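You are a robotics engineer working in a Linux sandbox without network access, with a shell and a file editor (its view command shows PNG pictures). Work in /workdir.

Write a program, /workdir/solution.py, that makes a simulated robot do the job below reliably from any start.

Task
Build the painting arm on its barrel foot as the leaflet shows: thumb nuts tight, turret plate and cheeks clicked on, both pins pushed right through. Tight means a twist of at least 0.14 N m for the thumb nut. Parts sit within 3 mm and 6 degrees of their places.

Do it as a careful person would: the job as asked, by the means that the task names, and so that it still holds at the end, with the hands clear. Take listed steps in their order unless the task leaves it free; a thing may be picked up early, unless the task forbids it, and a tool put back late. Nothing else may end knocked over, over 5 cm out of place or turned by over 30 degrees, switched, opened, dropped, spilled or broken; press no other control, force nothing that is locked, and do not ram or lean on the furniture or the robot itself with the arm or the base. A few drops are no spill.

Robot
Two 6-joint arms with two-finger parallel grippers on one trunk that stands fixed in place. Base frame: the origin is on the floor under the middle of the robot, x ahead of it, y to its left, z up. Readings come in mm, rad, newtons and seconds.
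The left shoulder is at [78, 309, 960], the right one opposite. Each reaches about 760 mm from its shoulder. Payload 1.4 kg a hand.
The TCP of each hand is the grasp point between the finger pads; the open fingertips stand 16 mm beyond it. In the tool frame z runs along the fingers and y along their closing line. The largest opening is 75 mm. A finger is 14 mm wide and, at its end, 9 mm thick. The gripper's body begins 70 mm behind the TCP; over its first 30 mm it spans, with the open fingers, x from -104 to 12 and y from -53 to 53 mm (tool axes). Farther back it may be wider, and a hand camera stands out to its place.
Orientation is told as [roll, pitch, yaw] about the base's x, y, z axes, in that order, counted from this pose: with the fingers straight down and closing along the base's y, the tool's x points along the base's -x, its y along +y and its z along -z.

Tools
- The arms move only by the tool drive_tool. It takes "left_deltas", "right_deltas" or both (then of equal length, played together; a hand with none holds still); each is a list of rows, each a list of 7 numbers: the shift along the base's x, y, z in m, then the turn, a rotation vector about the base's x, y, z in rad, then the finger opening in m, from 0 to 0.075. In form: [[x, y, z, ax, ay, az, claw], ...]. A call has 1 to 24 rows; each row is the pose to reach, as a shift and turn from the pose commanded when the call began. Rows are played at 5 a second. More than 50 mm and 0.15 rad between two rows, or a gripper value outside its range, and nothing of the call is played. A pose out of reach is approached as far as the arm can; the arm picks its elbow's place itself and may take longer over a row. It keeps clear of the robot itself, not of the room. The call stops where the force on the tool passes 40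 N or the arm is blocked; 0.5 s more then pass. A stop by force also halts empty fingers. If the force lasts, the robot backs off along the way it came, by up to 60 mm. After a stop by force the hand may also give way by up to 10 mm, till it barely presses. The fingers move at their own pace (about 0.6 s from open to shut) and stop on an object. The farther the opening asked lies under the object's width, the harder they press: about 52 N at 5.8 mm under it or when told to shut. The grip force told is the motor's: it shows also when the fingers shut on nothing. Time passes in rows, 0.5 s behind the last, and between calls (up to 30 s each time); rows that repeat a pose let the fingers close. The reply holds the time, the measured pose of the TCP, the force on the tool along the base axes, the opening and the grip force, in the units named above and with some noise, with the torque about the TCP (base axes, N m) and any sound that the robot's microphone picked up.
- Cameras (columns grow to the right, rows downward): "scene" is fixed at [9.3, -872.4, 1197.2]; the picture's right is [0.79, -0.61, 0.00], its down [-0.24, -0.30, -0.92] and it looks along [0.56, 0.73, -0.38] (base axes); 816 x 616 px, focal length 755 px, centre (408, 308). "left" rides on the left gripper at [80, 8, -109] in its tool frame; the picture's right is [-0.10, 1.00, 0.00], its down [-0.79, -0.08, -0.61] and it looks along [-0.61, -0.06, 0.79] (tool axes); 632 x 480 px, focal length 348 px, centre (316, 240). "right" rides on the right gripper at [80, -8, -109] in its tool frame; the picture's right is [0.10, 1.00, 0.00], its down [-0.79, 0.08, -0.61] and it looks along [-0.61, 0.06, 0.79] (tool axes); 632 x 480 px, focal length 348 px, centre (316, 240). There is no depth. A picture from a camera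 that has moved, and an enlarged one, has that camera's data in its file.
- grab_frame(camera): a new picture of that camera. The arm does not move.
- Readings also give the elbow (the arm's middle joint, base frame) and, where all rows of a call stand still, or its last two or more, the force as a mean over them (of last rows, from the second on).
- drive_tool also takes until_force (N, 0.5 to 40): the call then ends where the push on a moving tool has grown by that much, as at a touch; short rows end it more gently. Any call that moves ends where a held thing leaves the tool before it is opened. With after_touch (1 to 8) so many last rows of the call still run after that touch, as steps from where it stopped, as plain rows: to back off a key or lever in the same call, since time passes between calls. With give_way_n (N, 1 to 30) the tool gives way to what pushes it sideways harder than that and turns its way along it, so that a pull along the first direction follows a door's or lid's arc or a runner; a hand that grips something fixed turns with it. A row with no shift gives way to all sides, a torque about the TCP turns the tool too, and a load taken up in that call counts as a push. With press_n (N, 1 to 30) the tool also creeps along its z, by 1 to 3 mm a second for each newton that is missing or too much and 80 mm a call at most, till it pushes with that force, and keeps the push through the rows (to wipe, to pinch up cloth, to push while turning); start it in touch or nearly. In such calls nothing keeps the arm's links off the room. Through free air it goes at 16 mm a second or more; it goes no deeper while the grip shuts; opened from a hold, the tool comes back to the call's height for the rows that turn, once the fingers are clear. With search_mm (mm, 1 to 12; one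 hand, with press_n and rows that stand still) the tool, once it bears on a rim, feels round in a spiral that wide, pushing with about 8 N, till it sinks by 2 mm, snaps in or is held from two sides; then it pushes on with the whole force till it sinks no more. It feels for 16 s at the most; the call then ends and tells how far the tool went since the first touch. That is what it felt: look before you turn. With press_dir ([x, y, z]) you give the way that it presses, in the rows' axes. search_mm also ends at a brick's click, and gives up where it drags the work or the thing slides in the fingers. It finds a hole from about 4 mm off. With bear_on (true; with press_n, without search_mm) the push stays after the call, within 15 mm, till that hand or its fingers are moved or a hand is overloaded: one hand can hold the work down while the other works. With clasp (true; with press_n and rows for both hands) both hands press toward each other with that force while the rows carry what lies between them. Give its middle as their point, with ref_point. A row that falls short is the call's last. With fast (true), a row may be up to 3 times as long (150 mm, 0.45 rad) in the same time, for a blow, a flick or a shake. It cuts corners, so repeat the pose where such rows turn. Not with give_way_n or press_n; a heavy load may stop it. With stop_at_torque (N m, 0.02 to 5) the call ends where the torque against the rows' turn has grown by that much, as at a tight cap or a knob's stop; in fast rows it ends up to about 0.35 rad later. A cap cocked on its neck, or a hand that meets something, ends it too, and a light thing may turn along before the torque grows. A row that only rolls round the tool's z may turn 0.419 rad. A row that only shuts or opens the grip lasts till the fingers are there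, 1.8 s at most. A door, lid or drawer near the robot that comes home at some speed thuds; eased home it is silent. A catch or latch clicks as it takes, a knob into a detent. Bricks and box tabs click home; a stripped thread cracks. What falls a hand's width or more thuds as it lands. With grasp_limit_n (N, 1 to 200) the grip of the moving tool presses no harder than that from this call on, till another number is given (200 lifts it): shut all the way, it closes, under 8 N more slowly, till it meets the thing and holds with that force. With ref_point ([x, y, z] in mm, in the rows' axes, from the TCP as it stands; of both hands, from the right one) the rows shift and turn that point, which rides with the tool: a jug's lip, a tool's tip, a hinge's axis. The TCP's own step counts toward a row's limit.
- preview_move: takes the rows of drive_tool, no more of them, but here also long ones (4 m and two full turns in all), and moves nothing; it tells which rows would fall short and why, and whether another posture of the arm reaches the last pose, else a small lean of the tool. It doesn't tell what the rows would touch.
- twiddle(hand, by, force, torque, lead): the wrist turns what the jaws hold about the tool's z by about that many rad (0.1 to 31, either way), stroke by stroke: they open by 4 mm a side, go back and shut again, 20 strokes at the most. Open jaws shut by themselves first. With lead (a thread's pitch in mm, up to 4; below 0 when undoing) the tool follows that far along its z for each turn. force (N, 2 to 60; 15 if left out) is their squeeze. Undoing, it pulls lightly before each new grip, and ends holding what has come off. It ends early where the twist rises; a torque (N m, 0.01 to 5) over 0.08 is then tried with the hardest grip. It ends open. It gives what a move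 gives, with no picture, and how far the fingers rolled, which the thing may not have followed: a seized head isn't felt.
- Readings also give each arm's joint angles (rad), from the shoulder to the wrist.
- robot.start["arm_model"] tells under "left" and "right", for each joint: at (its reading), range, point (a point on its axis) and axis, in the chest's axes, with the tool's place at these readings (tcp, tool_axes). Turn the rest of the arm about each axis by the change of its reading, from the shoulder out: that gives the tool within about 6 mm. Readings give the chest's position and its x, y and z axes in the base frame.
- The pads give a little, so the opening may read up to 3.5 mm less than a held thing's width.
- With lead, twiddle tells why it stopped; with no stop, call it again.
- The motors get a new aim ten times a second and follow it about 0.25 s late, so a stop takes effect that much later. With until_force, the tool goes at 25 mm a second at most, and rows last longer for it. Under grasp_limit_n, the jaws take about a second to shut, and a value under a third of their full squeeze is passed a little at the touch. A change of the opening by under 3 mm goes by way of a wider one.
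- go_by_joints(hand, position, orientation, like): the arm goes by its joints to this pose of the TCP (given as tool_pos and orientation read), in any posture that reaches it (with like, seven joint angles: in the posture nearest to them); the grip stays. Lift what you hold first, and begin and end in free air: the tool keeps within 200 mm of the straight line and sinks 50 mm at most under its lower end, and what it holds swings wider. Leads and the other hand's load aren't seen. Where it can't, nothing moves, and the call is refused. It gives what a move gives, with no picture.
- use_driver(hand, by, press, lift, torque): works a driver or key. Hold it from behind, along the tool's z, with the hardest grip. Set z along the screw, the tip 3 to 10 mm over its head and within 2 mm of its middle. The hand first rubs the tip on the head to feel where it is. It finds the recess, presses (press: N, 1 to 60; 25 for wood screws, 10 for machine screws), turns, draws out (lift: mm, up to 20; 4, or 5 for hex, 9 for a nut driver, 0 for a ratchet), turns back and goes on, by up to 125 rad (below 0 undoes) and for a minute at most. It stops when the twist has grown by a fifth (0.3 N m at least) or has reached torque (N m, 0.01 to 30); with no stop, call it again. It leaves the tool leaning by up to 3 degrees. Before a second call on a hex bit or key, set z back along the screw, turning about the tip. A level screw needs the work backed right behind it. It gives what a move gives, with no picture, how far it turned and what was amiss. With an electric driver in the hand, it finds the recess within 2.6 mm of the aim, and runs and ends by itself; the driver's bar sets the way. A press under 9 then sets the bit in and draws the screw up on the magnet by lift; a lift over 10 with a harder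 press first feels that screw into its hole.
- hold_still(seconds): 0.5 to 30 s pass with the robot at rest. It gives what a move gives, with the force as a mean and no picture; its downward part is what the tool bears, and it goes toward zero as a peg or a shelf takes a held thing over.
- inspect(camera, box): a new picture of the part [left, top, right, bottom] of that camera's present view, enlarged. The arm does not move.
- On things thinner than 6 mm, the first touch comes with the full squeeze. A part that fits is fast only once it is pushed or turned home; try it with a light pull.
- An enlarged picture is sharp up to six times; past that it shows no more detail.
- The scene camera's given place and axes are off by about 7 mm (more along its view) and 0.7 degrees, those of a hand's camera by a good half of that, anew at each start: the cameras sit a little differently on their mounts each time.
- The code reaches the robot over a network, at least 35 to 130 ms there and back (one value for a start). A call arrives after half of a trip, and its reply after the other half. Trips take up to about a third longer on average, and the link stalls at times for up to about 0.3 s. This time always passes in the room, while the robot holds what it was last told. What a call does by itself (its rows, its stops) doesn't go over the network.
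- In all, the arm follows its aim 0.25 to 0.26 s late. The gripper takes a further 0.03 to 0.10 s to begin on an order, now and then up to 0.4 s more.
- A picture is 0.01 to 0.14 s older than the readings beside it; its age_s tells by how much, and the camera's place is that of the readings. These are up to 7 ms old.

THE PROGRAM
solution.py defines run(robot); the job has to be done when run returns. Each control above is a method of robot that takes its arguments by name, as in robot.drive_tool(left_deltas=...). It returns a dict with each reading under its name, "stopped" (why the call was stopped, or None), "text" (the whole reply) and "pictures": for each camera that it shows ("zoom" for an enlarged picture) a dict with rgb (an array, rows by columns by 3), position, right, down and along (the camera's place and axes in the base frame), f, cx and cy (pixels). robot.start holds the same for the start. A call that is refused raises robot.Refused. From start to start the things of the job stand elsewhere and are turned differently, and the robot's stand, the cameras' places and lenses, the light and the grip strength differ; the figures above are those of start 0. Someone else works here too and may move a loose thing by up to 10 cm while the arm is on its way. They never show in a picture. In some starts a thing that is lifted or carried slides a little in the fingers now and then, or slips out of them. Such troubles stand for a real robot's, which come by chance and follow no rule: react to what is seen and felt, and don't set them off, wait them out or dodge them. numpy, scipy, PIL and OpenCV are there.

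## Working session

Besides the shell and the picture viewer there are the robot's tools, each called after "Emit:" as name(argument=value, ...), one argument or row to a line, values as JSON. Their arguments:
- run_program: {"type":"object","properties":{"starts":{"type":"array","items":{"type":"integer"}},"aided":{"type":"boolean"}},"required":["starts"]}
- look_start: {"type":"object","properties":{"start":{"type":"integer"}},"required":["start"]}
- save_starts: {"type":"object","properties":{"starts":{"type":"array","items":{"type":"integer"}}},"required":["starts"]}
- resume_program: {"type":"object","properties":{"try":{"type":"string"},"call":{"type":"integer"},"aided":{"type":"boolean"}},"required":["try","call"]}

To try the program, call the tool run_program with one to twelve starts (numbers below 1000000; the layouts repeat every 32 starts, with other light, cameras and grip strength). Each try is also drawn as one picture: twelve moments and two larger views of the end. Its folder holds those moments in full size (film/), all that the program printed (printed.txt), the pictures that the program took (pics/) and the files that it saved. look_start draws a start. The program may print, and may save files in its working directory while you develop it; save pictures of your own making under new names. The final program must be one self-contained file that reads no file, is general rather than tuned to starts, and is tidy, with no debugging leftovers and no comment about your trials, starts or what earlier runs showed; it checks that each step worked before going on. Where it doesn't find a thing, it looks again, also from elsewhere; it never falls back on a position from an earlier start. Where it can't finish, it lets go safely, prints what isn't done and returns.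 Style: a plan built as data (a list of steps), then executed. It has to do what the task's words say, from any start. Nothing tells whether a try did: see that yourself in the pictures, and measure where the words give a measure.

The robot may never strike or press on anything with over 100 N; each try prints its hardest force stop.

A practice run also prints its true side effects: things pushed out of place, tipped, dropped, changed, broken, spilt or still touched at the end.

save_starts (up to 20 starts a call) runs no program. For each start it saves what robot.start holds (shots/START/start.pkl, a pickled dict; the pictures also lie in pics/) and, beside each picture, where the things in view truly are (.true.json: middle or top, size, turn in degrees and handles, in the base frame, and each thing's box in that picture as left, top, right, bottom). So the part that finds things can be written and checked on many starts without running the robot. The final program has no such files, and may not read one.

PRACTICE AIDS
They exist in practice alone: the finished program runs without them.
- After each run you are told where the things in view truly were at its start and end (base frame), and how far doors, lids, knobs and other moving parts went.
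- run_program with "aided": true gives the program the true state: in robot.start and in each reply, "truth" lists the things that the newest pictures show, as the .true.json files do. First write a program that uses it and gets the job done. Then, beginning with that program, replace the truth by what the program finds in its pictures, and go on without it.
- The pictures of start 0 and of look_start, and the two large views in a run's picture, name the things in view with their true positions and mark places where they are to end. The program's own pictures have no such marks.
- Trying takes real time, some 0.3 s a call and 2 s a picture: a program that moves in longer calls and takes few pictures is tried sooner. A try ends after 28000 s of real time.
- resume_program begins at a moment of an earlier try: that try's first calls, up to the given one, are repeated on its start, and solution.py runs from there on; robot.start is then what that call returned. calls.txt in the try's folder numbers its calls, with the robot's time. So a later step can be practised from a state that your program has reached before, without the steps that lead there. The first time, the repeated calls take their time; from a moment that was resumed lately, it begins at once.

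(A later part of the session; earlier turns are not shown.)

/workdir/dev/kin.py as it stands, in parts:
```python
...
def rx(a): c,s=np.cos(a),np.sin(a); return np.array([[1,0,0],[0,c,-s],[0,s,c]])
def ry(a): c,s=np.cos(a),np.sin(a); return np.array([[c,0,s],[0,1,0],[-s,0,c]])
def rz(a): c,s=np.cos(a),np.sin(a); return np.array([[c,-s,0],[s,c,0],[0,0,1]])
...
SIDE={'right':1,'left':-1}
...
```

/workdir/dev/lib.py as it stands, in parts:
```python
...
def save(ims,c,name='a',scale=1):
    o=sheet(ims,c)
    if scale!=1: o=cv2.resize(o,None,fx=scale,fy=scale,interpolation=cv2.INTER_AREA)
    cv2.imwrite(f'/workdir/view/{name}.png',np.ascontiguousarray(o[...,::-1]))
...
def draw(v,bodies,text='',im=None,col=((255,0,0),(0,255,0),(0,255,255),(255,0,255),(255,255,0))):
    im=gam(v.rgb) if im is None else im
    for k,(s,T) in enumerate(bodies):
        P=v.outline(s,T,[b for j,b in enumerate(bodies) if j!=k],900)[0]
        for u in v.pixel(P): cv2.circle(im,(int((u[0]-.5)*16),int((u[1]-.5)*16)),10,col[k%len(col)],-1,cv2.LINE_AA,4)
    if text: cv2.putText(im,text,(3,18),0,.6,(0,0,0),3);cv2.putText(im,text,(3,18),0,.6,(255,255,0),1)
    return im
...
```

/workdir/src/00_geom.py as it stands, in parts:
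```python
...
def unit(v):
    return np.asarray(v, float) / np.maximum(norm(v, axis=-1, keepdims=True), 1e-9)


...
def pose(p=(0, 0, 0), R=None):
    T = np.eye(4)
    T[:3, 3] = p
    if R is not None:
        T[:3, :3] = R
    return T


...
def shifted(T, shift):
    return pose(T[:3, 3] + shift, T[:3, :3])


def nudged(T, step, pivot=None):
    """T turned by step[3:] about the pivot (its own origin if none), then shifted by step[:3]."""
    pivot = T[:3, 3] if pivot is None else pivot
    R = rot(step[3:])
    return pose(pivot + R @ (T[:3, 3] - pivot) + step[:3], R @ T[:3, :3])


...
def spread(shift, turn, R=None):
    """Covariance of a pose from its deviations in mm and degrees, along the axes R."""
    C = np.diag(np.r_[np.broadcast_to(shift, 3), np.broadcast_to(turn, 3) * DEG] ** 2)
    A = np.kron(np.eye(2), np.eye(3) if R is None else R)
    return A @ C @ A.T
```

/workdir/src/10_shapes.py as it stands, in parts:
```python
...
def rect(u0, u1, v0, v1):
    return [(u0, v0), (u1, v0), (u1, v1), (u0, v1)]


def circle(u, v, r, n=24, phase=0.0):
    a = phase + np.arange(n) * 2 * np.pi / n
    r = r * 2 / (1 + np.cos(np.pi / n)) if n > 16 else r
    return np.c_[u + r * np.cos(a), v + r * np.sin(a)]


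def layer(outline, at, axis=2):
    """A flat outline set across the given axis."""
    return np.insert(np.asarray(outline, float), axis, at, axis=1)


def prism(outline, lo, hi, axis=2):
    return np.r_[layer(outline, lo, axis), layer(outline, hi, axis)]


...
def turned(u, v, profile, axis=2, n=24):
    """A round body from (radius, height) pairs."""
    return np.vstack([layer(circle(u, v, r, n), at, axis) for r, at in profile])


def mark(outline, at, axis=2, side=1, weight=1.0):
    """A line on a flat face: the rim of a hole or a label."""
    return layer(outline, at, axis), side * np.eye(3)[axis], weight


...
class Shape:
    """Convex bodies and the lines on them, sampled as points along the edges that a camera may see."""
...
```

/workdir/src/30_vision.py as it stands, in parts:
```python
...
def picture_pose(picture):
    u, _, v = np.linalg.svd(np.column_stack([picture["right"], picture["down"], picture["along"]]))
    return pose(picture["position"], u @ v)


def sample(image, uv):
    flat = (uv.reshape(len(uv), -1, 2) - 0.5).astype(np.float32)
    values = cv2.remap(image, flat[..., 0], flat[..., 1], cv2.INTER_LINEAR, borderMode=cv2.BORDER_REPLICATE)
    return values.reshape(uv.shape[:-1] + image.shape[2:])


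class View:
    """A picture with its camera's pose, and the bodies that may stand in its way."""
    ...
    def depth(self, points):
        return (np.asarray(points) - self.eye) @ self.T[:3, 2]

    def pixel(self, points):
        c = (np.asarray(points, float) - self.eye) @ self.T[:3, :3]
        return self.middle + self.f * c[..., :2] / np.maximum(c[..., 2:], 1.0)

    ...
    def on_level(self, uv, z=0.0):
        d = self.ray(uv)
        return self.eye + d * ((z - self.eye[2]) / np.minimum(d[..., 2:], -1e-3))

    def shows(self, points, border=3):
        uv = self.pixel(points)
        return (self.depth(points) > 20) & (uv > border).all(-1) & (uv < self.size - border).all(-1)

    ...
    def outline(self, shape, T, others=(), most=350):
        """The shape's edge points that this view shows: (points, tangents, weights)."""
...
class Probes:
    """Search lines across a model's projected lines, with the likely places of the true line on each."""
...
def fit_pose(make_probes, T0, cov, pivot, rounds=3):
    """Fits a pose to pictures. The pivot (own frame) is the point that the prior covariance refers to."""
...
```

View /workdir/view/a.png

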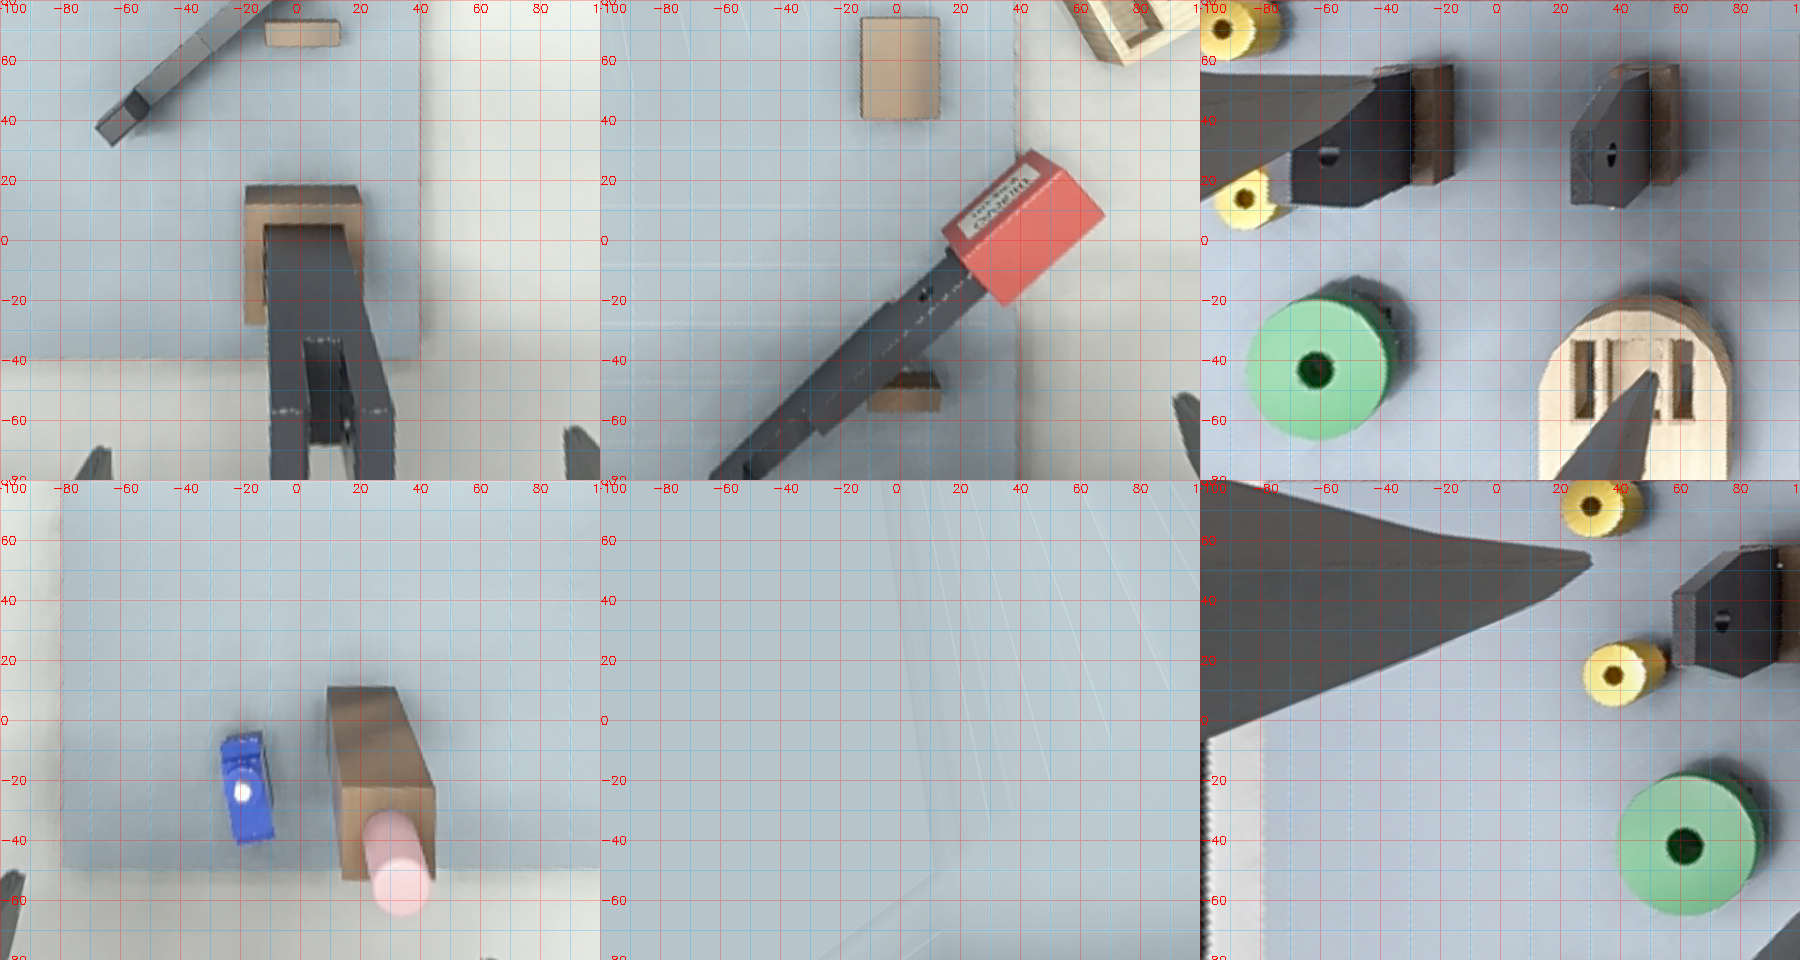

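```bash
cd /workdir; cat > src/35_locate.py <<'E'
# ---------------------------------------------------------------- where a camera is, from the mat's grid

def grid_lines():
    xs, ys = np.arange(-190.0, 91, CELL), np.arange(-350.0, 311, CELL)
    lengthwise = [(x, y + CELL / 2, 0) for x in xs for y in ys[:-1]]
    crosswise = [(x + CELL / 2, y, 0) for x in xs[:-1] for y in ys]
    return np.array(lengthwise + crosswise), np.array([EY] * len(lengthwise) + [EX] * len(crosswise))


CELL = 20.0
GRID = grid_lines()


def mat_mask(view):
    """Where the picture shows the bare, pale blue mat."""
    if view.mat is None:
        r, g, b = np.moveaxis(cv2.GaussianBlur(view.rgb.astype(np.float32), (0, 0), 1.5), 2, 0)
        blue = (b > 1.05 * r) & (b < 1.7 * r) & (g > 1.015 * r) & (g > 45)
        view.mat = cv2.erode(blue.astype(np.uint8), np.ones((5, 5)), borderValue=0).astype(np.float32)
    return view.mat


def grid_probes(view, T, pivot, cov):
    points, tangents = put(T, GRID[0]), GRID[1] @ T[:3, :3].T
    ok = view.shows(points, 8) & (view.depth(points) < 1.7 * view.f)
    points, tangents = points[ok], tangents[ok]
    if len(points):
        strip = points[:, None] + np.linspace(-8, 8, 7)[:, None] * tangents[:, None]
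        ok = sample(mat_mask(view), view.pixel(strip)).min(1) > 0.9
        if ok.sum() > 3:
            return [Probes(view, points[ok], tangents[ok], np.ones(ok.sum()), pivot, cov, ridge=True)]
    return []


def square_to_grid(view):
    """Turns the view's pose till the grid's lines run along the axes. Tells whether it found enough."""
    grey = view.lifted.mean(2)
    ridges = (cv2.GaussianBlur(grey, (0, 0), 1.0) - cv2.GaussianBlur(grey, (0, 0), 2.2)).clip(0) * mat_mask(view)
    lines = cv2.createLineSegmentDetector(0, 1.0, 0.6).detect((ridges * 200).clip(0, 255).astype(np.uint8))[0]
    lines = np.zeros((0, 4)) if lines is None else lines[:, 0] + 0.5
    length = norm(lines[:, :2] - lines[:, 2:], axis=1)
    lines, length = lines[length > 12], length[length > 12]
    if len(lines) < 12:
        return False
    for blur in (0.12, 0.08, 0.05, 0.03, 0.02, 0.01, 0.01):
        normal = unit(np.cross(view.ray(lines[:, :2]), view.ray(lines[:, 2:])))
        axis = np.eye(3)[np.abs(normal[:, :2]).argmin(1)]
        miss, J = (normal * axis).sum(1), np.cross(normal, axis)
        Jw = J * (length / (1 + (miss / blur) ** 2) ** 2)[:, None]
        view.T = nudged(view.T, np.r_[0, 0, 0, np.linalg.solve(Jw.T @ J + np.eye(3), -Jw.T @ miss)])
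    return True


def step_to_grid(view):
    """Shifts a squared view's pose, by under half a cell, till the grid's pitch and lines agree."""
    grey = view.lifted.mean(2)
    rows, columns = np.nonzero(mat_mask(view))
    ridges = (grey - cv2.GaussianBlur(grey, (0, 0), 2.5)).clip(-3, 3)[rows, columns]
    floor = view.on_level(np.c_[columns, rows] + 0.5) - view.eye
    near = norm(floor, axis=1) < 490
    sums = [np.bincount(np.rint(floor[near, k] * 4 + 2000).astype(int), ridges[near], 4001) for k in (0, 1)]
    trials = []
    for scale in np.arange(0.86, 1.14, 0.002):
        bins = (np.arange(-2000, 2001) / 4 * scale % CELL * 2).astype(int) % 40
        folds = [gaussian_filter1d(np.bincount(bins, s, 40), 1.0, mode="wrap") for s in sums]
        trials.append((sum(f.max() for f in folds), scale, [(f.argmax() + 0.5) / 2 for f in folds]))
    _, scale, phases = max(trials)
    shift = (-vec(*phases) - view.eye[:2]) % CELL - CELL / 2
    view.T = shifted(view.T, np.r_[shift, view.eye[2] * (scale - 1)])


def fit_camera(views, cov, bodies, marks=(), rounds=3, pivot=None):
    """Moves the views of one camera to where the grid and the marks (fixed bodies) show them to be."""
    def make_probes(T, about, doubt):
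        probes = []
        for view in views:
            probes += grid_probes(view, T, about, doubt)
            for shape, place in marks:
                lines = view.outline(shape, T @ place, [(s, T @ P) for s, P in bodies if s is not shape], 200)
                if len(lines[0]) > 3:
                    probes.append(Probes(view, *lines[:2], 0.5 * lines[2], about, doubt))
        return probes

    fit = fit_pose(make_probes, pose(), cov, views[0].eye if pivot is None else pivot, rounds)
    for view in views:
        view.T = inv(fit.T) @ view.T
    return fit


def cell_scores(view, bodies, reach):
    """How well the fixed edges agree with the view's pose shifted by whole cells: [(score, shift)], best first."""
    scores = []
    lines = [view.outline(s, T, [b for b in bodies if b[0] is not s], 300) for s, T in bodies]
    points, tangents, weights = (np.concatenate(column) for column in zip(*lines))
    for i, j in itertools.product(range(-reach, reach + 1), repeat=2):
        shift = vec(i, j, 0) * CELL
        ok = view.shows(points - shift)
        score = 0.0
        if ok.sum() > 3:
            probes = Probes(view, points[ok] - shift, tangents[ok], weights[ok], view.eye, np.zeros((6, 6)))
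            score = probes.scores(np.zeros((1, 6)), 1.0)[0]
        scores.append((score, shift))
    return sorted(scores, key=lambda s: -s[0])


E
cat > dev/cad.py <<'E'
from lib import *
def quad(b): return [b*[sx,sy,1] for sx in(1,-1) for sy in (1,-1)]
CAD={}
def cad(**defaults):
    def deco(f):
        CAD[f.__name__]=(f,defaults);return f
    return deco
def make(name,**k):
    f,d=CAD[name];d=dict(d)
    if os.path.exists('/workdir/dev/dims.json'): d.update({a:b for a,b in json.load(open('/workdir/dev/dims.json')).get(name,{}).items() if a in d})
    d.update(k);return f(type('P',(),d)),d
@cad(x0=-200,x1=100,y0=-360,y1=320,ph=6,pw=62,hh=8,h0=62.5,h1=70.5,h2=46,lx=60,ly=-320,lw=18,lh=16,bx=-100,by=-310,bw=11,bh=70,r1x=60,rw=13,r1a=-160,r1b=-126,r1h=5,r2a=-258,r2b=-250,r2h=12,cx1=-25,cx2=50,cy=280,cw=8,cl=19,ch=12)
def mat(p):
    return Shape([box(p.x0,p.x1,p.y0,p.y1,-12,0),box(-p.pw,p.pw,-p.pw,p.pw,0,p.ph),*quad(box(p.h2,p.h1,p.h0,p.h1,0,p.hh)),*quad(box(p.h0,p.h1,p.h2,p.h0,0,p.hh)),
      box(p.lx-p.lw,p.lx+p.lw,p.ly-p.lw,p.ly+p.lw,0,p.lh),box(p.bx-p.bw,p.bx+p.bw,p.by-p.bw,p.by+p.bw,0,p.bh),
      box(p.r1x-p.rw,p.r1x+p.rw,p.r1a,p.r1b,0,p.r1h),box(p.r1x-p.rw,p.r1x+p.rw,p.r2a,p.r2b,0,p.r2h),
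      *[box(x-p.cw,x+p.cw,p.cy-p.cl,p.cy+p.cl,0,p.ch) for x in(p.cx1,p.cx2)]],step=2.5)
@cad(h=46,r0=54,r1=58.5,r2=60,r3=58.5,r4=55,sx=42,sr=3,sh=76,sc=1.5,st=1.8,w=11.8,a=-11.8,b=31.8,bw=14.8,ba=-44,bb=-24,c=1.5,cz=1.5)
def barrel(p):
    z=np.linspace(6,p.h,5)
    return Shape([turned(0,0,zip((p.r0,p.r1,p.r2,p.r3,p.r4),z),n=64),*[turned(s*p.sx,0,[(p.sr,p.h),(p.sr,p.sh-p.sc),(p.st,p.sh)]) for s in(1,-1)]],
      [mark(rect(-p.w,p.w,p.a,p.b),p.h),mark(rect(-p.bw,p.bw,p.ba,p.bb),p.h)],step=1.5)
@cad(w=10,a=-10,b=30,h=40,fl=7,f0=30,f1=32.5,r=5.5,h1=51,s=3.5,h2=58,s2=2.3,h3=60,red=27,la=-5,lb=25,l0=6,l1=21)
def servo(p):
    return Shape([box(-p.w,p.w,p.a,p.b,0,p.h),box(-p.w,p.w,p.a-p.fl,p.b+p.fl,p.f0,p.f1),turned(0,0,[(p.r,p.h),(p.r,p.h1)]),np.r_[box(-p.s,p.s,-p.s,p.s,p.h1,p.h2),layer(rect(-p.s2,p.s2,-p.s2,p.s2),p.h3)]],
      [mark(rect(p.la,p.lb,p.l0,p.l1),s*p.w,0,s) for s in(1,-1)])
@cad(w=13,d=8.5,h=46,r=3,x=6.3,h1=48,lw=10,l0=18,l1=32)
def battery(p):
    return Shape([box(-p.w,p.w,-p.d,p.d,0,p.h),*[turned(s*p.x,0,[(p.r,p.h),(p.r,p.h1)]) for s in(1,-1)]],[mark(rect(-p.lw,p.lw,p.l0,p.l1),s*p.d,1,s) for s in(1,-1)])
@cad(r=7.5,h=12,i=3.4)
def spacer(p): return Shape([turned(0,0,[(p.r,0),(p.r,p.h)])],[mark(circle(0,0,p.i),p.h)],step=.7)
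@cad(r=9.8,h=13,i=3.2,h0=3,r0=7.5)
def nut(p): return Shape([turned(0,0,[(p.r,p.h0),(p.r,p.h)]),turned(0,0,[(p.r0,0),(p.r0,p.h0)])],[mark(circle(0,0,p.i),p.h)],step=.8)
@cad(l=53,w=20,cx=45,cy=12,h=5,i=6,j=3.5,x=42)
def bridge(p):
    o=np.vstack([np.array([(p.l,p.cy),(p.cx,p.w)])*[a,b] for a in(1,-1) for b in(1,-1)])
    return Shape([prism(o,0,p.h)],[mark(circle(0,0,p.i),p.h),*[mark(circle(s*p.x,0,p.j),p.h) for s in(1,-1)]])
@cad(r=22,h=6,i=6)
def ring(p): return Shape([turned(0,0,[(p.r,0),(p.r,p.h)],n=32)],[mark(circle(0,0,p.i),p.h)])
@cad(x1=28.5,y1=-12,x2=25.5,y2=-22,x3=17,y3=-31.5,x4=5,y4=-35,y5=20,x6=25.5,y6=30,x7=17,y7=39,x8=5,y8=43,h=10,s=3.8,pw=9,p0=10,p1=36,s0=11.5,s1=19.5,q0=10,q1=36)
def turret(p):
    o=np.array([(p.x1,p.y1),(p.x2,p.y2),(p.x3,p.y3),(p.x4,p.y4),(p.x1,p.y5),(p.x6,p.y6),(p.x7,p.y7),(p.x8,p.y8)]);o=np.r_[o,o*[-1,1]]
    return Shape([prism(o,0,p.h)],[mark(rect(-p.s,p.s,-p.s,p.s),p.h),mark(rect(-p.pw,p.pw,p.p0,p.p1),p.h),*[mark(rect(s*p.s0,s*p.s1,p.q0,p.q1),p.h) for s in(1,-1)]])
@cad(t=3,w=18,z0=10,z1=30,w1=9,h=54,hz=40,i=3.3,tw=12,z=0)
def cheek(p):
    o=np.array([(p.w,p.z0),(p.w,p.z1),(p.w1,p.h)]);o=np.r_[o,o*[-1,1]]
    return Shape([prism(o,-p.t,p.t,0),box(-p.t,p.t,-p.tw,p.tw,p.z,p.z0)],[mark(circle(0,p.hz,p.i),s*p.t,0,s) for s in(1,-1)])
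@cad(w=12,d=12,h=114,s=4.4,z=88,c=1.5,cz=1.5,h1=32,h2=101,i=3.3,lw=8,l0=48,l1=76)
def link(p):
    o=np.array([(p.s,p.z),(p.w,p.z),(p.w,p.h),(p.s+p.c,p.h),(p.s,p.h-p.cz)])
    return Shape([box(-p.w,p.w,-p.d,p.d,0,p.z),prism(o,-p.d,p.d,1),prism(o*[-1,1],-p.d,p.d,1)],[mark(o,s*p.w,0,s) for s in(1,-1) for o in(circle(0,p.h1,p.i),circle(0,p.h2,p.i),rect(-p.lw,p.lw,p.l0,p.l1))])
@cad(w=16,a=-23,b=33,h=22,pw=13,p0=12,p1=27,sw=4.3,sl=6.3,hy=-15,i=3.6)
def block(p): return Shape([box(-p.w,p.w,p.a,p.b,0,p.h)],[mark(rect(-p.pw,p.pw,p.p0,p.p1),p.h),mark(rect(-p.sw,p.sw,-p.sl,p.sl),p.h),mark(circle(0,p.hy,p.i),p.h)])
@cad(l=11.3,w=6,h=22.5,fl=16,f0=16,f1=18.5,x=5.5,r=5.7,h1=26.5,r2=2.4,h2=30,lw=9,l0=3,l1=14)
def micro(p): return Shape([box(-p.l,p.l,-p.w,p.w,0,p.h),box(-p.fl,p.fl,-p.w,p.w,p.f0,p.f1),turned(p.x,0,[(p.r,p.h),(p.r,p.h1)]),turned(p.x,0,[(p.r2,p.h1),(p.r2,p.h2)])],[mark(rect(-p.lw,p.lw,p.l0,p.l1),s*p.w,1,s) for s in(1,-1)],step=.7)
E
cat > dev/loc1.py <<'E'
from cad import *
W=[(make('mat')[0],pose()),(make('barrel')[0],pose())]
for r in ('006_start11','006_start15'):
    D=pickle.load(open(f'runs/{r}/log.pkl','rb'));T=None;O=D['O']+[10,-30,0];t0=time.time();o=[]
    for k,l in enumerate(D['log']):
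        if l['cam']=='scene': continue
        v=View(l['pic'],shifted(picture_pose(l['pic']),-O));p0=v.eye.copy()
        if not l['zoom']:
            T=None
            if square_to_grid(v):
                step_to_grid(v);f=fit_camera([v],spread(1.5,.4),W)
                s=cell_scores(v,W,1);v.T=shifted(v.T,s[0][1])
                if f.support>25 and f.score>.3: T=v.T
                o.append(f'{k}:{(v.eye-p0).round().astype(int).tolist()} {f.score:.2f} {s[0][0]:.0f}/{s[1][0]:.0f}')
        elif T is not None:
            v.T=T;u=View(D['log'][k-1]['pic'],T);f=fit_camera([u,v],spread(.3,.1),W,rounds=2);T=v.T;D['log'][k-1]['Tm']=T
        l['Tm']=T
    print(r,time.time()-t0,' | '.join(o[::2]))
    pickle.dump(D,open(f'runs/{r}/log.pkl','wb'))
E
python3 dev/loc1.py
```

```text
006_start11 25.78470468521118 19:[3, 3, 5] 0.76 103/41 | 23:[-13, -1, 4] 0.60 63/36 | 27:[-3, 2, 2] 0.76 51/29 | 31:[3, 6, 4] 0.76 110/43 | 35:[-14, -3, 4] 0.64 82/45 | 39:[-14, 11, 2] 0.74 63/41 | 43:[0, 9, 4] 0.71 72/32 | 47:[8, -6, 5] 0.66 71/47 | 51:[-12, 4, 2] 0.69 65/57 | 55:[-2, 11, 4] 0.75 65/39 | 59:[9, -8, 4] 0.72 81/57 | 63:[7, 3, 3] 0.70 105/68 | 67:[-4, 12, 3] 0.76 94/52 | 71:[9, -8, 3] 0.61 79/61 | 75:[6, -1, 2] 0.65 100/56 | 79:[12, 11, 3] 0.75 114/56 | 83:[12, -10, 5] 0.65 124/46 | 87:[5, 1, 2] 0.64 122/59 | 91:[10, 9, 2] 0.69 113/55 | 95:[-6, -10, 5] 0.71 55/37 | 99:[18, -9, 5] 0.68 104/36 | 103:[19, -5, 0] 0.70 121/71 | 107:[20, -10, 4] 0.72 114/39 | 111:[-2, -13, 5] 0.64 62/52 | 115:[2, -8, 4] 0.67 76/67 | 119:[21, -6, 4] 0.67 80/51 | 123:[-1, -11, 7] 0.65 54/47 | 127:[0, -1, 0] 0.68 92/91 | 131:[2, -8, 5] 0.69 53/52
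006_start15 25.62838053703308 19:[23, -16, -36] 0.12 13/11 | 23:[6, 2, 5] 0.43 57/33 | 27:[7, -17, 0] 0.25 36/35 | 31:[2, -5, 4] 0.61 87/41 | 35:[13, -7, 11] 0.20 33/21 | 39:[8, -2, 6] 0.50 53/39 | 43:[0, -4, 4] 0.65 56/39 | 47:[25, 2, 6] 0.53 51/44 | 51:[28, -1, 5] 0.48 51/46 | 55:[19, 20, -25] 0.09 11/11 | 59:[25, 0, 6] 0.40 67/28 | 63:[23, -7, 2] 0.58 95/71 | 67:[25, -3, 5] 0.57 100/58 | 71:[8, -8, 0] 0.71 101/88 | 75:[0, -10, 9] 0.75 95/92 | 79:[24, 1, 8] 0.74 96/61 | 83:[21, 4, 10] 0.72 89/56 | 87:[17, -9, 0] 0.69 55/49 | 91:[10, -4, 0] 0.67 77/61 | 95:[24, 2, 8] 0.66 129/48 | 99:[1, -1, 7] 0.71 60/53 | 103:[11, -5, 1] 0.67 70/63 | 107:[4, 3, 10] 0.72 68/48 | 111:[21, -4, 3] 0.71 73/53 | 115:[12, -4, 2] 0.68 91/67 | 119:[3, 6, 10] 0.69 56/32 | 123:[0, -3, 8] 0.85 47/27 | 127:[-5, -4, 2] 0.67 58/41 | 131:[1, 9, 12] 0.77 48/33
```

```bash
cd /workdir; cat > dev/err.py <<'E'
from cad import *
import kin
W=[(make('mat')[0],pose()),(make('barrel')[0],pose())]
def frames(h,q):
    s=kin.SIDE[h];A=rz(s*q[0]);p0=vec(60,-300*s,960);p1=p0+A@[20,0,0];p2=p1+A@ry(q[1])@[0,0,264];p3=p2+A@ry(q[1]+q[2]-np.pi/2)@[245,0,60]
    Wr=A@ry(q[1]+q[2]+q[3]-np.pi);p4=p3+Wr@[0,0,-74];R=Wr@rx(-s*(q[4]-np.pi/2))@rz(-s*q[5])@kin.DOWN
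    return np.array([p0,p1,p2,p3,p4,p4]),np.array([s*EZ,A[:,1],A[:,1],A[:,1],-s*Wr[:,0],s*R[:,2]]),R
def feats(h,q,dq,eye,Rc):
    P,A,R=frames(h,q);J=np.vstack([np.cross(A,eye-P).T,A.T])
    com=[(P[1]+P[2])/2,(P[2]+P[3])/2,(P[3]+P[4])/2,P[4]+R@[0,0,70]];m=[1.5,1.,.5,.9];first=[1,2,3,5]
    tau=np.array([sum(mm*9.81e-3*np.cross(c-P[j],-EZ)@A[j] for c,mm,f in zip(com,m,first) if f>=j) for j in range(6)])
    def free(R,p): return np.block([[R,np.cross(R.T,eye-p).T],[np.zeros((3,3)),R]])
    F=dict(off=J,mount=free(Rc,eye),base=free(np.eye(3),P[0]),grav=(J*tau)[:,1:5],back=J*np.sign(dq),gain=J*(q-[0,.6,1.2,1.2,1.57,0]),gsign=(J*np.tanh(tau/.05))[:,3:5],
       sin=np.c_[J*np.sin(q),J*np.cos(q)])
    return F
def data():
    out={}
    for r in ('005_start5','005_start11','006_start11','006_start15'):
        D=pickle.load(open(f'runs/{r}/log.pkl','rb'));O=D['O']+([10,-30,0] if r[:3]=='006' else [20,-30,0]);pq={}
        for l in D['log']:
            if l['cam']=='scene' or l.get('zoom'): continue
            v=View(l['pic'],shifted(picture_pose(l['pic']),-O));T0=v.T.copy();h=l['h'];dq=l['q']-pq.get(h,l['q']);pq[h]=l['q']
            if not square_to_grid(v): continue
            step_to_grid(v);f=fit_camera([v],spread(1.5,.4),W);s=cell_scores(v,W,2);v.T=shifted(v.T,s[0][1])
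            if f.support>40 and f.score>.45 and s[0][0]>s[1][0]*1.12: out.setdefault((r[4:],h),[]).append((l['q'],dq,shifted(T0,O),gap(T0,v.T)))
    return out
if __name__=='__main__':
    if not os.path.exists('dev/err.pkl'): pickle.dump(data(),open('dev/err.pkl','wb'))
    out=pickle.load(open('dev/err.pkl','rb'))
    sc=np.r_[1,1,1,200,200,200]
    for key,d in out.items():
        print(key,len(d),'raw',np.std([x[3] for x in d],0)*np.r_[1,1,1,57,57,57])
        F=[feats(key[1],q,dq,T[:3,3],T[:3,:3]) for q,dq,T,e in d];y=np.concatenate([x[3]*sc for x in d])
        for names in (['off','mount'],['off','mount','grav'],['off','mount','grav','base'],['off','mount','grav','back'],['off','mount','grav','gain'],['off','mount','grav','sin'],['off','mount','grav','back','gain','gsign','base'],['off','mount','grav','back','sin','gsign','base']):
            A=np.vstack([np.hstack([f[n] for n in names])*sc[:,None] for f in F]);c=np.linalg.solve(A.T@A+1e-3*np.eye(A.shape[1]),A.T@y);res=(y-A@c).reshape(-1,6)/sc
            print('   ',names,res.std(0)*np.r_[1,1,1,57,57,57])
E
python3 dev/err.py
```

```text
('start5', 'right') 20 raw [7.72 2.99 1.47 0.77 0.35 0.14]
    ['off', 'mount'] [6.23 5.5  4.79 0.32 0.23 0.14]
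    ['off', 'mount', 'grav'] [6.05 5.41 2.19 0.36 0.66 0.12]
    ['off', 'mount', 'grav', 'base'] [6.19 2.01 0.72 0.14 0.16 0.12]
    ['off', 'mount', 'grav', 'back'] [6.1  4.32 2.18 0.33 0.65 0.46]
    ['off', 'mount', 'grav', 'gain'] [5.78 3.47 1.75 0.32 0.42 0.66]
    ['off', 'mount', 'grav', 'sin'] [5.59 3.11 1.49 0.33 0.38 0.69]
    ['off', 'mount', 'grav', 'back', 'gain', 'gsign', 'base'] [4.43 2.09 1.2  0.24 0.54 0.18]
    ['off', 'mount', 'grav', 'back', 'sin', 'gsign', 'base'] [4.07 1.93 1.41 0.27 0.58 0.21]
('start5', 'left') 19 raw [6.18 1.34 1.51 0.33 0.48 0.17]
    ['off', 'mount'] [6.64 2.03 1.83 0.26 0.18 0.15]
    ['off', 'mount', 'grav'] [6.52 2.17 1.59 0.31 0.28 0.13]
    ['off', 'mount', 'grav', 'base'] [4.82 1.59 1.   0.15 0.29 0.11]
    ['off', 'mount', 'grav', 'back'] [5.99 2.04 1.71 0.33 0.3  0.29]
    ['off', 'mount', 'grav', 'gain'] [4.76 1.48 1.96 0.26 0.2  0.44]
    ['off', 'mount', 'grav', 'sin'] [4.4  1.9  1.66 0.35 0.24 0.45]
    ['off', 'mount', 'grav', 'back', 'gain', 'gsign', 'base'] [4.4  1.56 1.06 0.19 0.24 0.13]
    ['off', 'mount', 'grav', 'back', 'sin', 'gsign', 'base'] [3.97 1.56 1.23 0.2  0.19 0.18]
('start11', 'right') 50 raw [8.33 6.89 1.42 0.55 0.49 0.19]
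    ['off', 'mount'] [8.16 2.51 1.26 0.28 0.26 0.14]
    ['off', 'mount', 'grav'] [8.11 2.49 1.11 0.28 0.37 0.14]
    ['off', 'mount', 'grav', 'base'] [7.62 2.68 0.69 0.18 0.25 0.14]
    ['off', 'mount', 'grav', 'back'] [7.8  2.46 1.18 0.29 0.37 0.24]
    ['off', 'mount', 'grav', 'gain'] [8.17 2.05 0.9  0.27 0.31 0.25]
    ['off', 'mount', 'grav', 'sin'] [7.85 1.89 0.79 0.31 0.31 0.32]
    ['off', 'mount', 'grav', 'back', 'gain', 'gsign', 'base'] [7.33 2.62 0.65 0.19 0.27 0.19]
    ['off', 'mount', 'grav', 'back', 'sin', 'gsign', 'base'] [7.13 2.38 0.69 0.2  0.34 0.24]
('start11', 'left') 33 raw [9.08 3.71 2.8  0.39 0.36 0.47]
    ['off', 'mount'] [8.78 2.31 2.07 0.18 0.18 0.12]
    ['off', 'mount', 'grav'] [8.67 2.37 1.36 0.3  0.38 0.12]
    ['off', 'mount', 'grav', 'base'] [7.2  1.97 0.97 0.18 0.41 0.12]
    ['off', 'mount', 'grav', 'back'] [8.09 2.17 1.46 0.31 0.41 0.35]
    ['off', 'mount', 'grav', 'gain'] [7.36 2.02 1.74 0.35 0.41 0.52]
    ['off', 'mount', 'grav', 'sin'] [6.83 2.27 1.78 0.29 0.36 0.57]
    ['off', 'mount', 'grav', 'back', 'gain', 'gsign', 'base'] [6.66 1.75 1.09 0.19 0.39 0.36]
    ['off', 'mount', 'grav', 'back', 'sin', 'gsign', 'base'] [6.12 2.02 0.89 0.25 0.26 0.36]
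('start15', 'right') 13 raw [9.95 3.17 1.57 0.38 0.36 0.14]
    ['off', 'mount'] [9.81 3.71 1.06 0.35 0.34 0.15]
    ['off', 'mount', 'grav'] [9.38 3.07 2.13 0.28 0.67 0.15]
    ['off', 'mount', 'grav', 'base'] [7.72 1.49 0.85 0.33 0.19 0.14]
    ['off', 'mount', 'grav', 'back'] [8.45 3.07 2.64 0.37 0.81 0.21]
    ['off', 'mount', 'grav', 'gain'] [7.78 2.26 1.65 0.42 0.38 0.63]
    ['off', 'mount', 'grav', 'sin'] [7.25 2.18 1.27 0.47 0.46 0.62]
    ['off', 'mount', 'grav', 'back', 'gain', 'gsign', 'base'] [5.67 1.31 1.9  0.34 0.46 0.37]
    ['off', 'mount', 'grav', 'back', 'sin', 'gsign', 'base'] [4.59 1.76 1.15 0.45 0.43 0.36]
('start15', 'left') 27 raw [9.99 5.23 4.16 0.28 0.75 0.21]
    ['off', 'mount'] [8.48 1.57 2.55 0.34 0.68 0.15]
    ['off', 'mount', 'grav'] [8.05 1.57 2.66 0.33 0.79 0.17]
    ['off', 'mount', 'grav', 'base'] [5.78 3.01 2.34 0.33 0.72 0.2 ]
    ['off', 'mount', 'grav', 'back'] [7.26 1.63 2.84 0.38 0.78 0.14]
    ['off', 'mount', 'grav', 'gain'] [7.05 1.79 1.82 0.31 0.56 0.3 ]
    ['off', 'mount', 'grav', 'sin'] [6.85 1.77 2.08 0.38 0.67 0.33]
    ['off', 'mount', 'grav', 'back', 'gain', 'gsign', 'base'] [5.02 2.82 1.31 0.3  0.55 0.21]
    ['off', 'mount', 'grav', 'back', 'sin', 'gsign', 'base'] [4.71 2.83 1.34 0.31 0.65 0.26]
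```

```bash
cd /workdir; python3 - <<'E'
import sys;sys.path.insert(0,'dev')
from cad import *
W=[(make('mat')[0],pose()),(make('barrel')[0],pose())]
D=pickle.load(open('runs/006_start11/log.pkl','rb'));ims=[]
for k in (55,61,83,99,103,127):
    l=D['log'][k];v=View(l['pic'],l['Tm']);ims.append(draw(v,W,str(k)))
save(ims,3)
E
```

```text
(no output)
```

View /workdir/view/a.png

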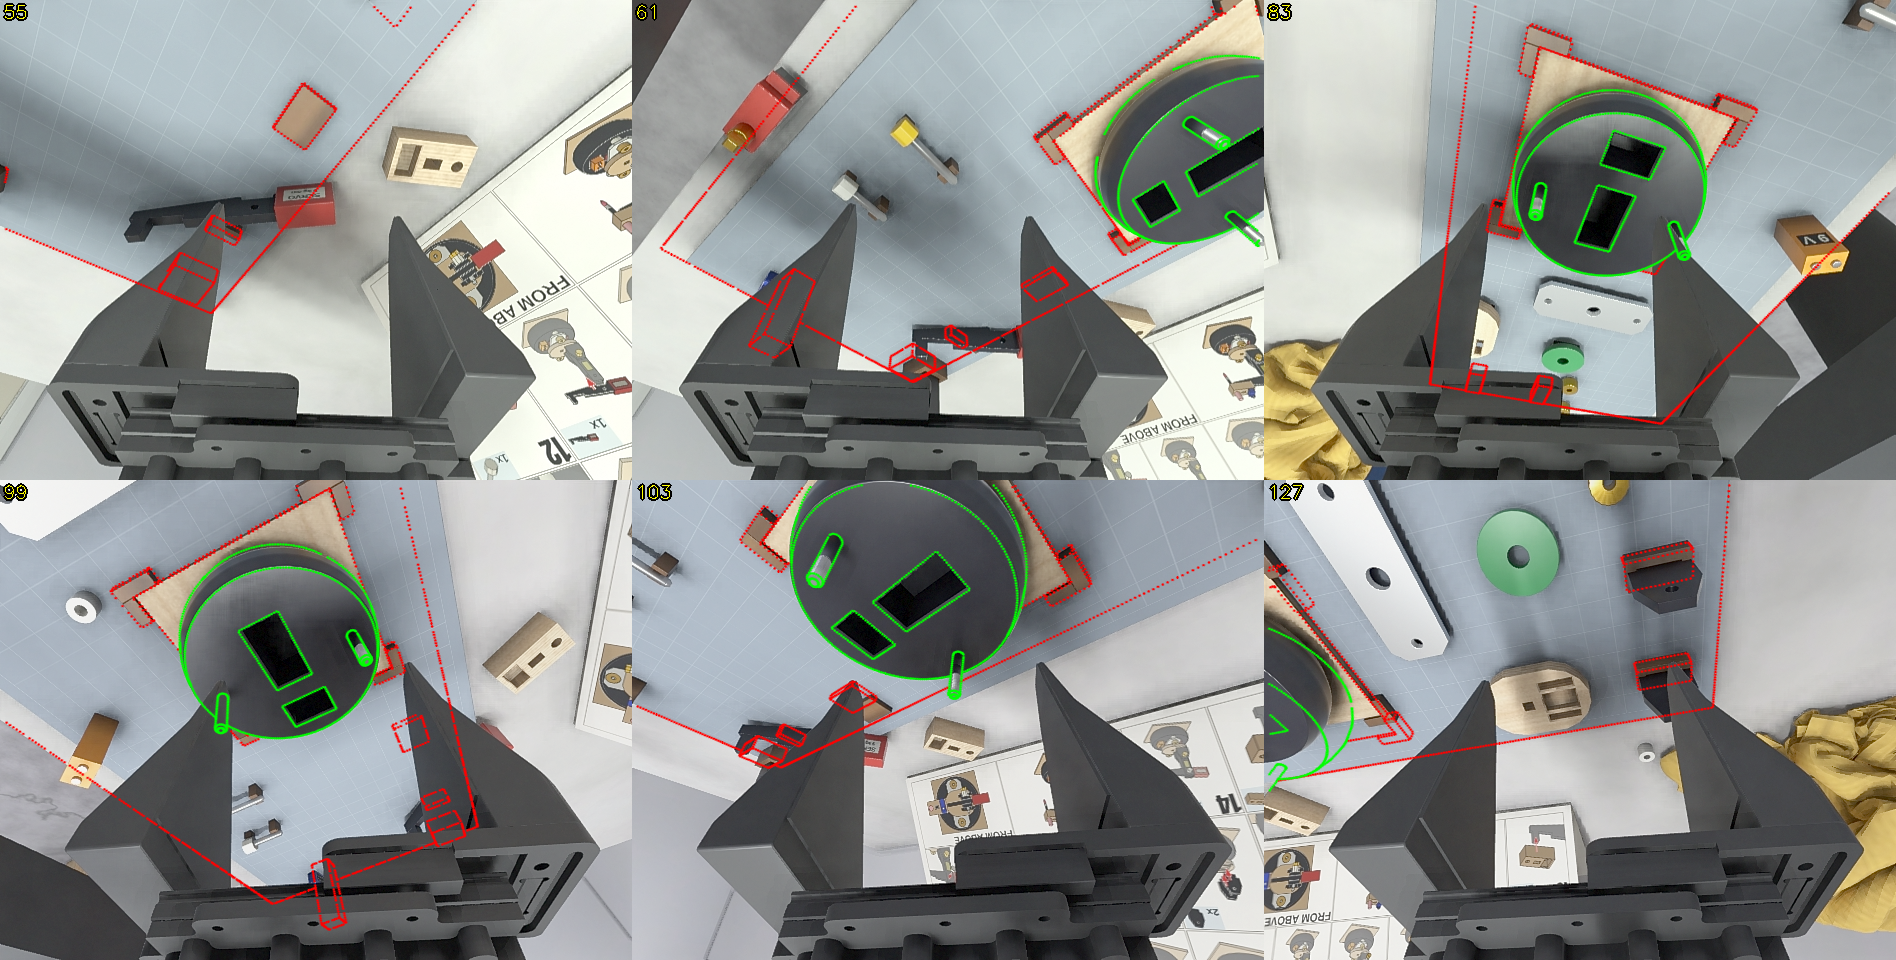

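```bash
cd /workdir; sed -i 's/x0=-200,x1=100/x0=-180,x1=120/; s/lx=60/lx=80/; s/bx=-100/bx=-80/; s/r1x=60/r1x=80/; s/cx1=-25,cx2=50/cx1=-5,cx2=70/' dev/cad.py
sed -i 's/np.arange(-190.0, 91, CELL)/np.arange(-170.0, 111, CELL)/' src/35_locate.py
sed -i "s/O=D\['O'\]+\[10,-30,0\]/O=D['O']+[-10,-30,0]/" dev/loc1.py
sed -i "s/(\[10,-30,0\] if r\[:3\]=='006' else \[20,-30,0\])/([-10,-30,0] if r[:3]=='006' else [0,-30,0])/" dev/err.py
rm dev/err.pkl; (python3 dev/loc1.py >/dev/null &  python3 dev/err.py; wait) | grep -v "'sin'\]\|'gain'\]"
```

```text
('start5', 'right') 22 raw [1.47 2.97 1.52 0.76 0.35 0.14]
    ['off', 'mount'] [0.68 1.91 1.58 0.27 0.19 0.13]
    ['off', 'mount', 'grav'] [0.85 1.88 0.83 0.24 0.25 0.12]
    ['off', 'mount', 'grav', 'base'] [0.56 0.59 0.5  0.08 0.15 0.11]
    ['off', 'mount', 'grav', 'back'] [0.85 1.39 0.76 0.2  0.24 0.19]
    ['off', 'mount', 'grav', 'back', 'gain', 'gsign', 'base'] [0.58 0.56 0.36 0.07 0.14 0.08]
    ['off', 'mount', 'grav', 'back', 'sin', 'gsign', 'base'] [0.57 0.55 0.36 0.07 0.14 0.08]
('start5', 'left') 20 raw [1.64 1.51 1.69 0.32 0.47 0.16]
    ['off', 'mount'] [0.52 0.68 0.97 0.26 0.13 0.13]
    ['off', 'mount', 'grav'] [0.54 0.64 0.61 0.19 0.11 0.13]
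    ['off', 'mount', 'grav', 'base'] [0.46 0.47 0.32 0.06 0.05 0.08]
    ['off', 'mount', 'grav', 'back'] [0.55 0.6  0.55 0.18 0.12 0.13]
    ['off', 'mount', 'grav', 'back', 'gain', 'gsign', 'base'] [0.44 0.42 0.25 0.07 0.05 0.07]
    ['off', 'mount', 'grav', 'back', 'sin', 'gsign', 'base'] [0.43 0.38 0.24 0.07 0.05 0.07]
('start11', 'right') 54 raw [4.97 6.93 1.45 0.54 0.49 0.19]
    ['off', 'mount'] [1.2  1.8  1.55 0.3  0.23 0.13]
    ['off', 'mount', 'grav'] [1.06 1.86 0.96 0.3  0.19 0.13]
    ['off', 'mount', 'grav', 'base'] [0.42 0.61 0.36 0.08 0.11 0.13]
    ['off', 'mount', 'grav', 'back'] [1.03 1.89 0.87 0.29 0.18 0.11]
    ['off', 'mount', 'grav', 'back', 'gain', 'gsign', 'base'] [0.38 0.54 0.27 0.08 0.09 0.09]
    ['off', 'mount', 'grav', 'back', 'sin', 'gsign', 'base'] [0.37 0.53 0.27 0.08 0.09 0.1 ]
('start11', 'left') 39 raw [1.88 3.74 2.75 0.38 0.35 0.45]
    ['off', 'mount'] [0.79 0.94 0.65 0.2  0.15 0.14]
    ['off', 'mount', 'grav'] [0.76 0.93 0.41 0.19 0.11 0.14]
    ['off', 'mount', 'grav', 'base'] [0.43 0.85 0.37 0.12 0.09 0.13]
    ['off', 'mount', 'grav', 'back'] [0.72 0.92 0.38 0.18 0.12 0.12]
    ['off', 'mount', 'grav', 'back', 'gain', 'gsign', 'base'] [0.42 0.81 0.31 0.11 0.08 0.11]
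    ['off', 'mount', 'grav', 'back', 'sin', 'gsign', 'base'] [0.43 0.8  0.31 0.1  0.08 0.1 ]
('start15', 'right') 15 raw [2.53 3.03 1.47 0.39 0.44 0.13]
    ['off', 'mount'] [0.85 1.38 0.72 0.22 0.28 0.17]
    ['off', 'mount', 'grav'] [0.88 1.27 0.78 0.21 0.24 0.17]
    ['off', 'mount', 'grav', 'base'] [0.69 0.94 0.43 0.12 0.1  0.14]
    ['off', 'mount', 'grav', 'back'] [0.68 1.02 0.7  0.21 0.21 0.12]
    ['off', 'mount', 'grav', 'back', 'gain', 'gsign', 'base'] [0.5  0.74 0.42 0.11 0.11 0.09]
    ['off', 'mount', 'grav', 'back', 'sin', 'gsign', 'base'] [0.51 0.65 0.41 0.11 0.11 0.09]
('start15', 'left') 30 raw [5.34 5.24 4.12 0.41 0.83 0.21]
    ['off', 'mount'] [2.04 2.03 2.49 0.48 0.73 0.15]
    ['off', 'mount', 'grav'] [1.68 1.99 2.45 0.47 0.74 0.14]
    ['off', 'mount', 'grav', 'base'] [1.11 0.72 1.97 0.26 0.74 0.14]
    ['off', 'mount', 'grav', 'back'] [1.76 1.95 2.47 0.47 0.69 0.11]
    ['off', 'mount', 'grav', 'back', 'gain', 'gsign', 'base'] [1.02 0.87 1.54 0.24 0.49 0.12]
    ['off', 'mount', 'grav', 'back', 'sin', 'gsign', 'base'] [0.88 0.81 1.55 0.24 0.52 0.13]
```

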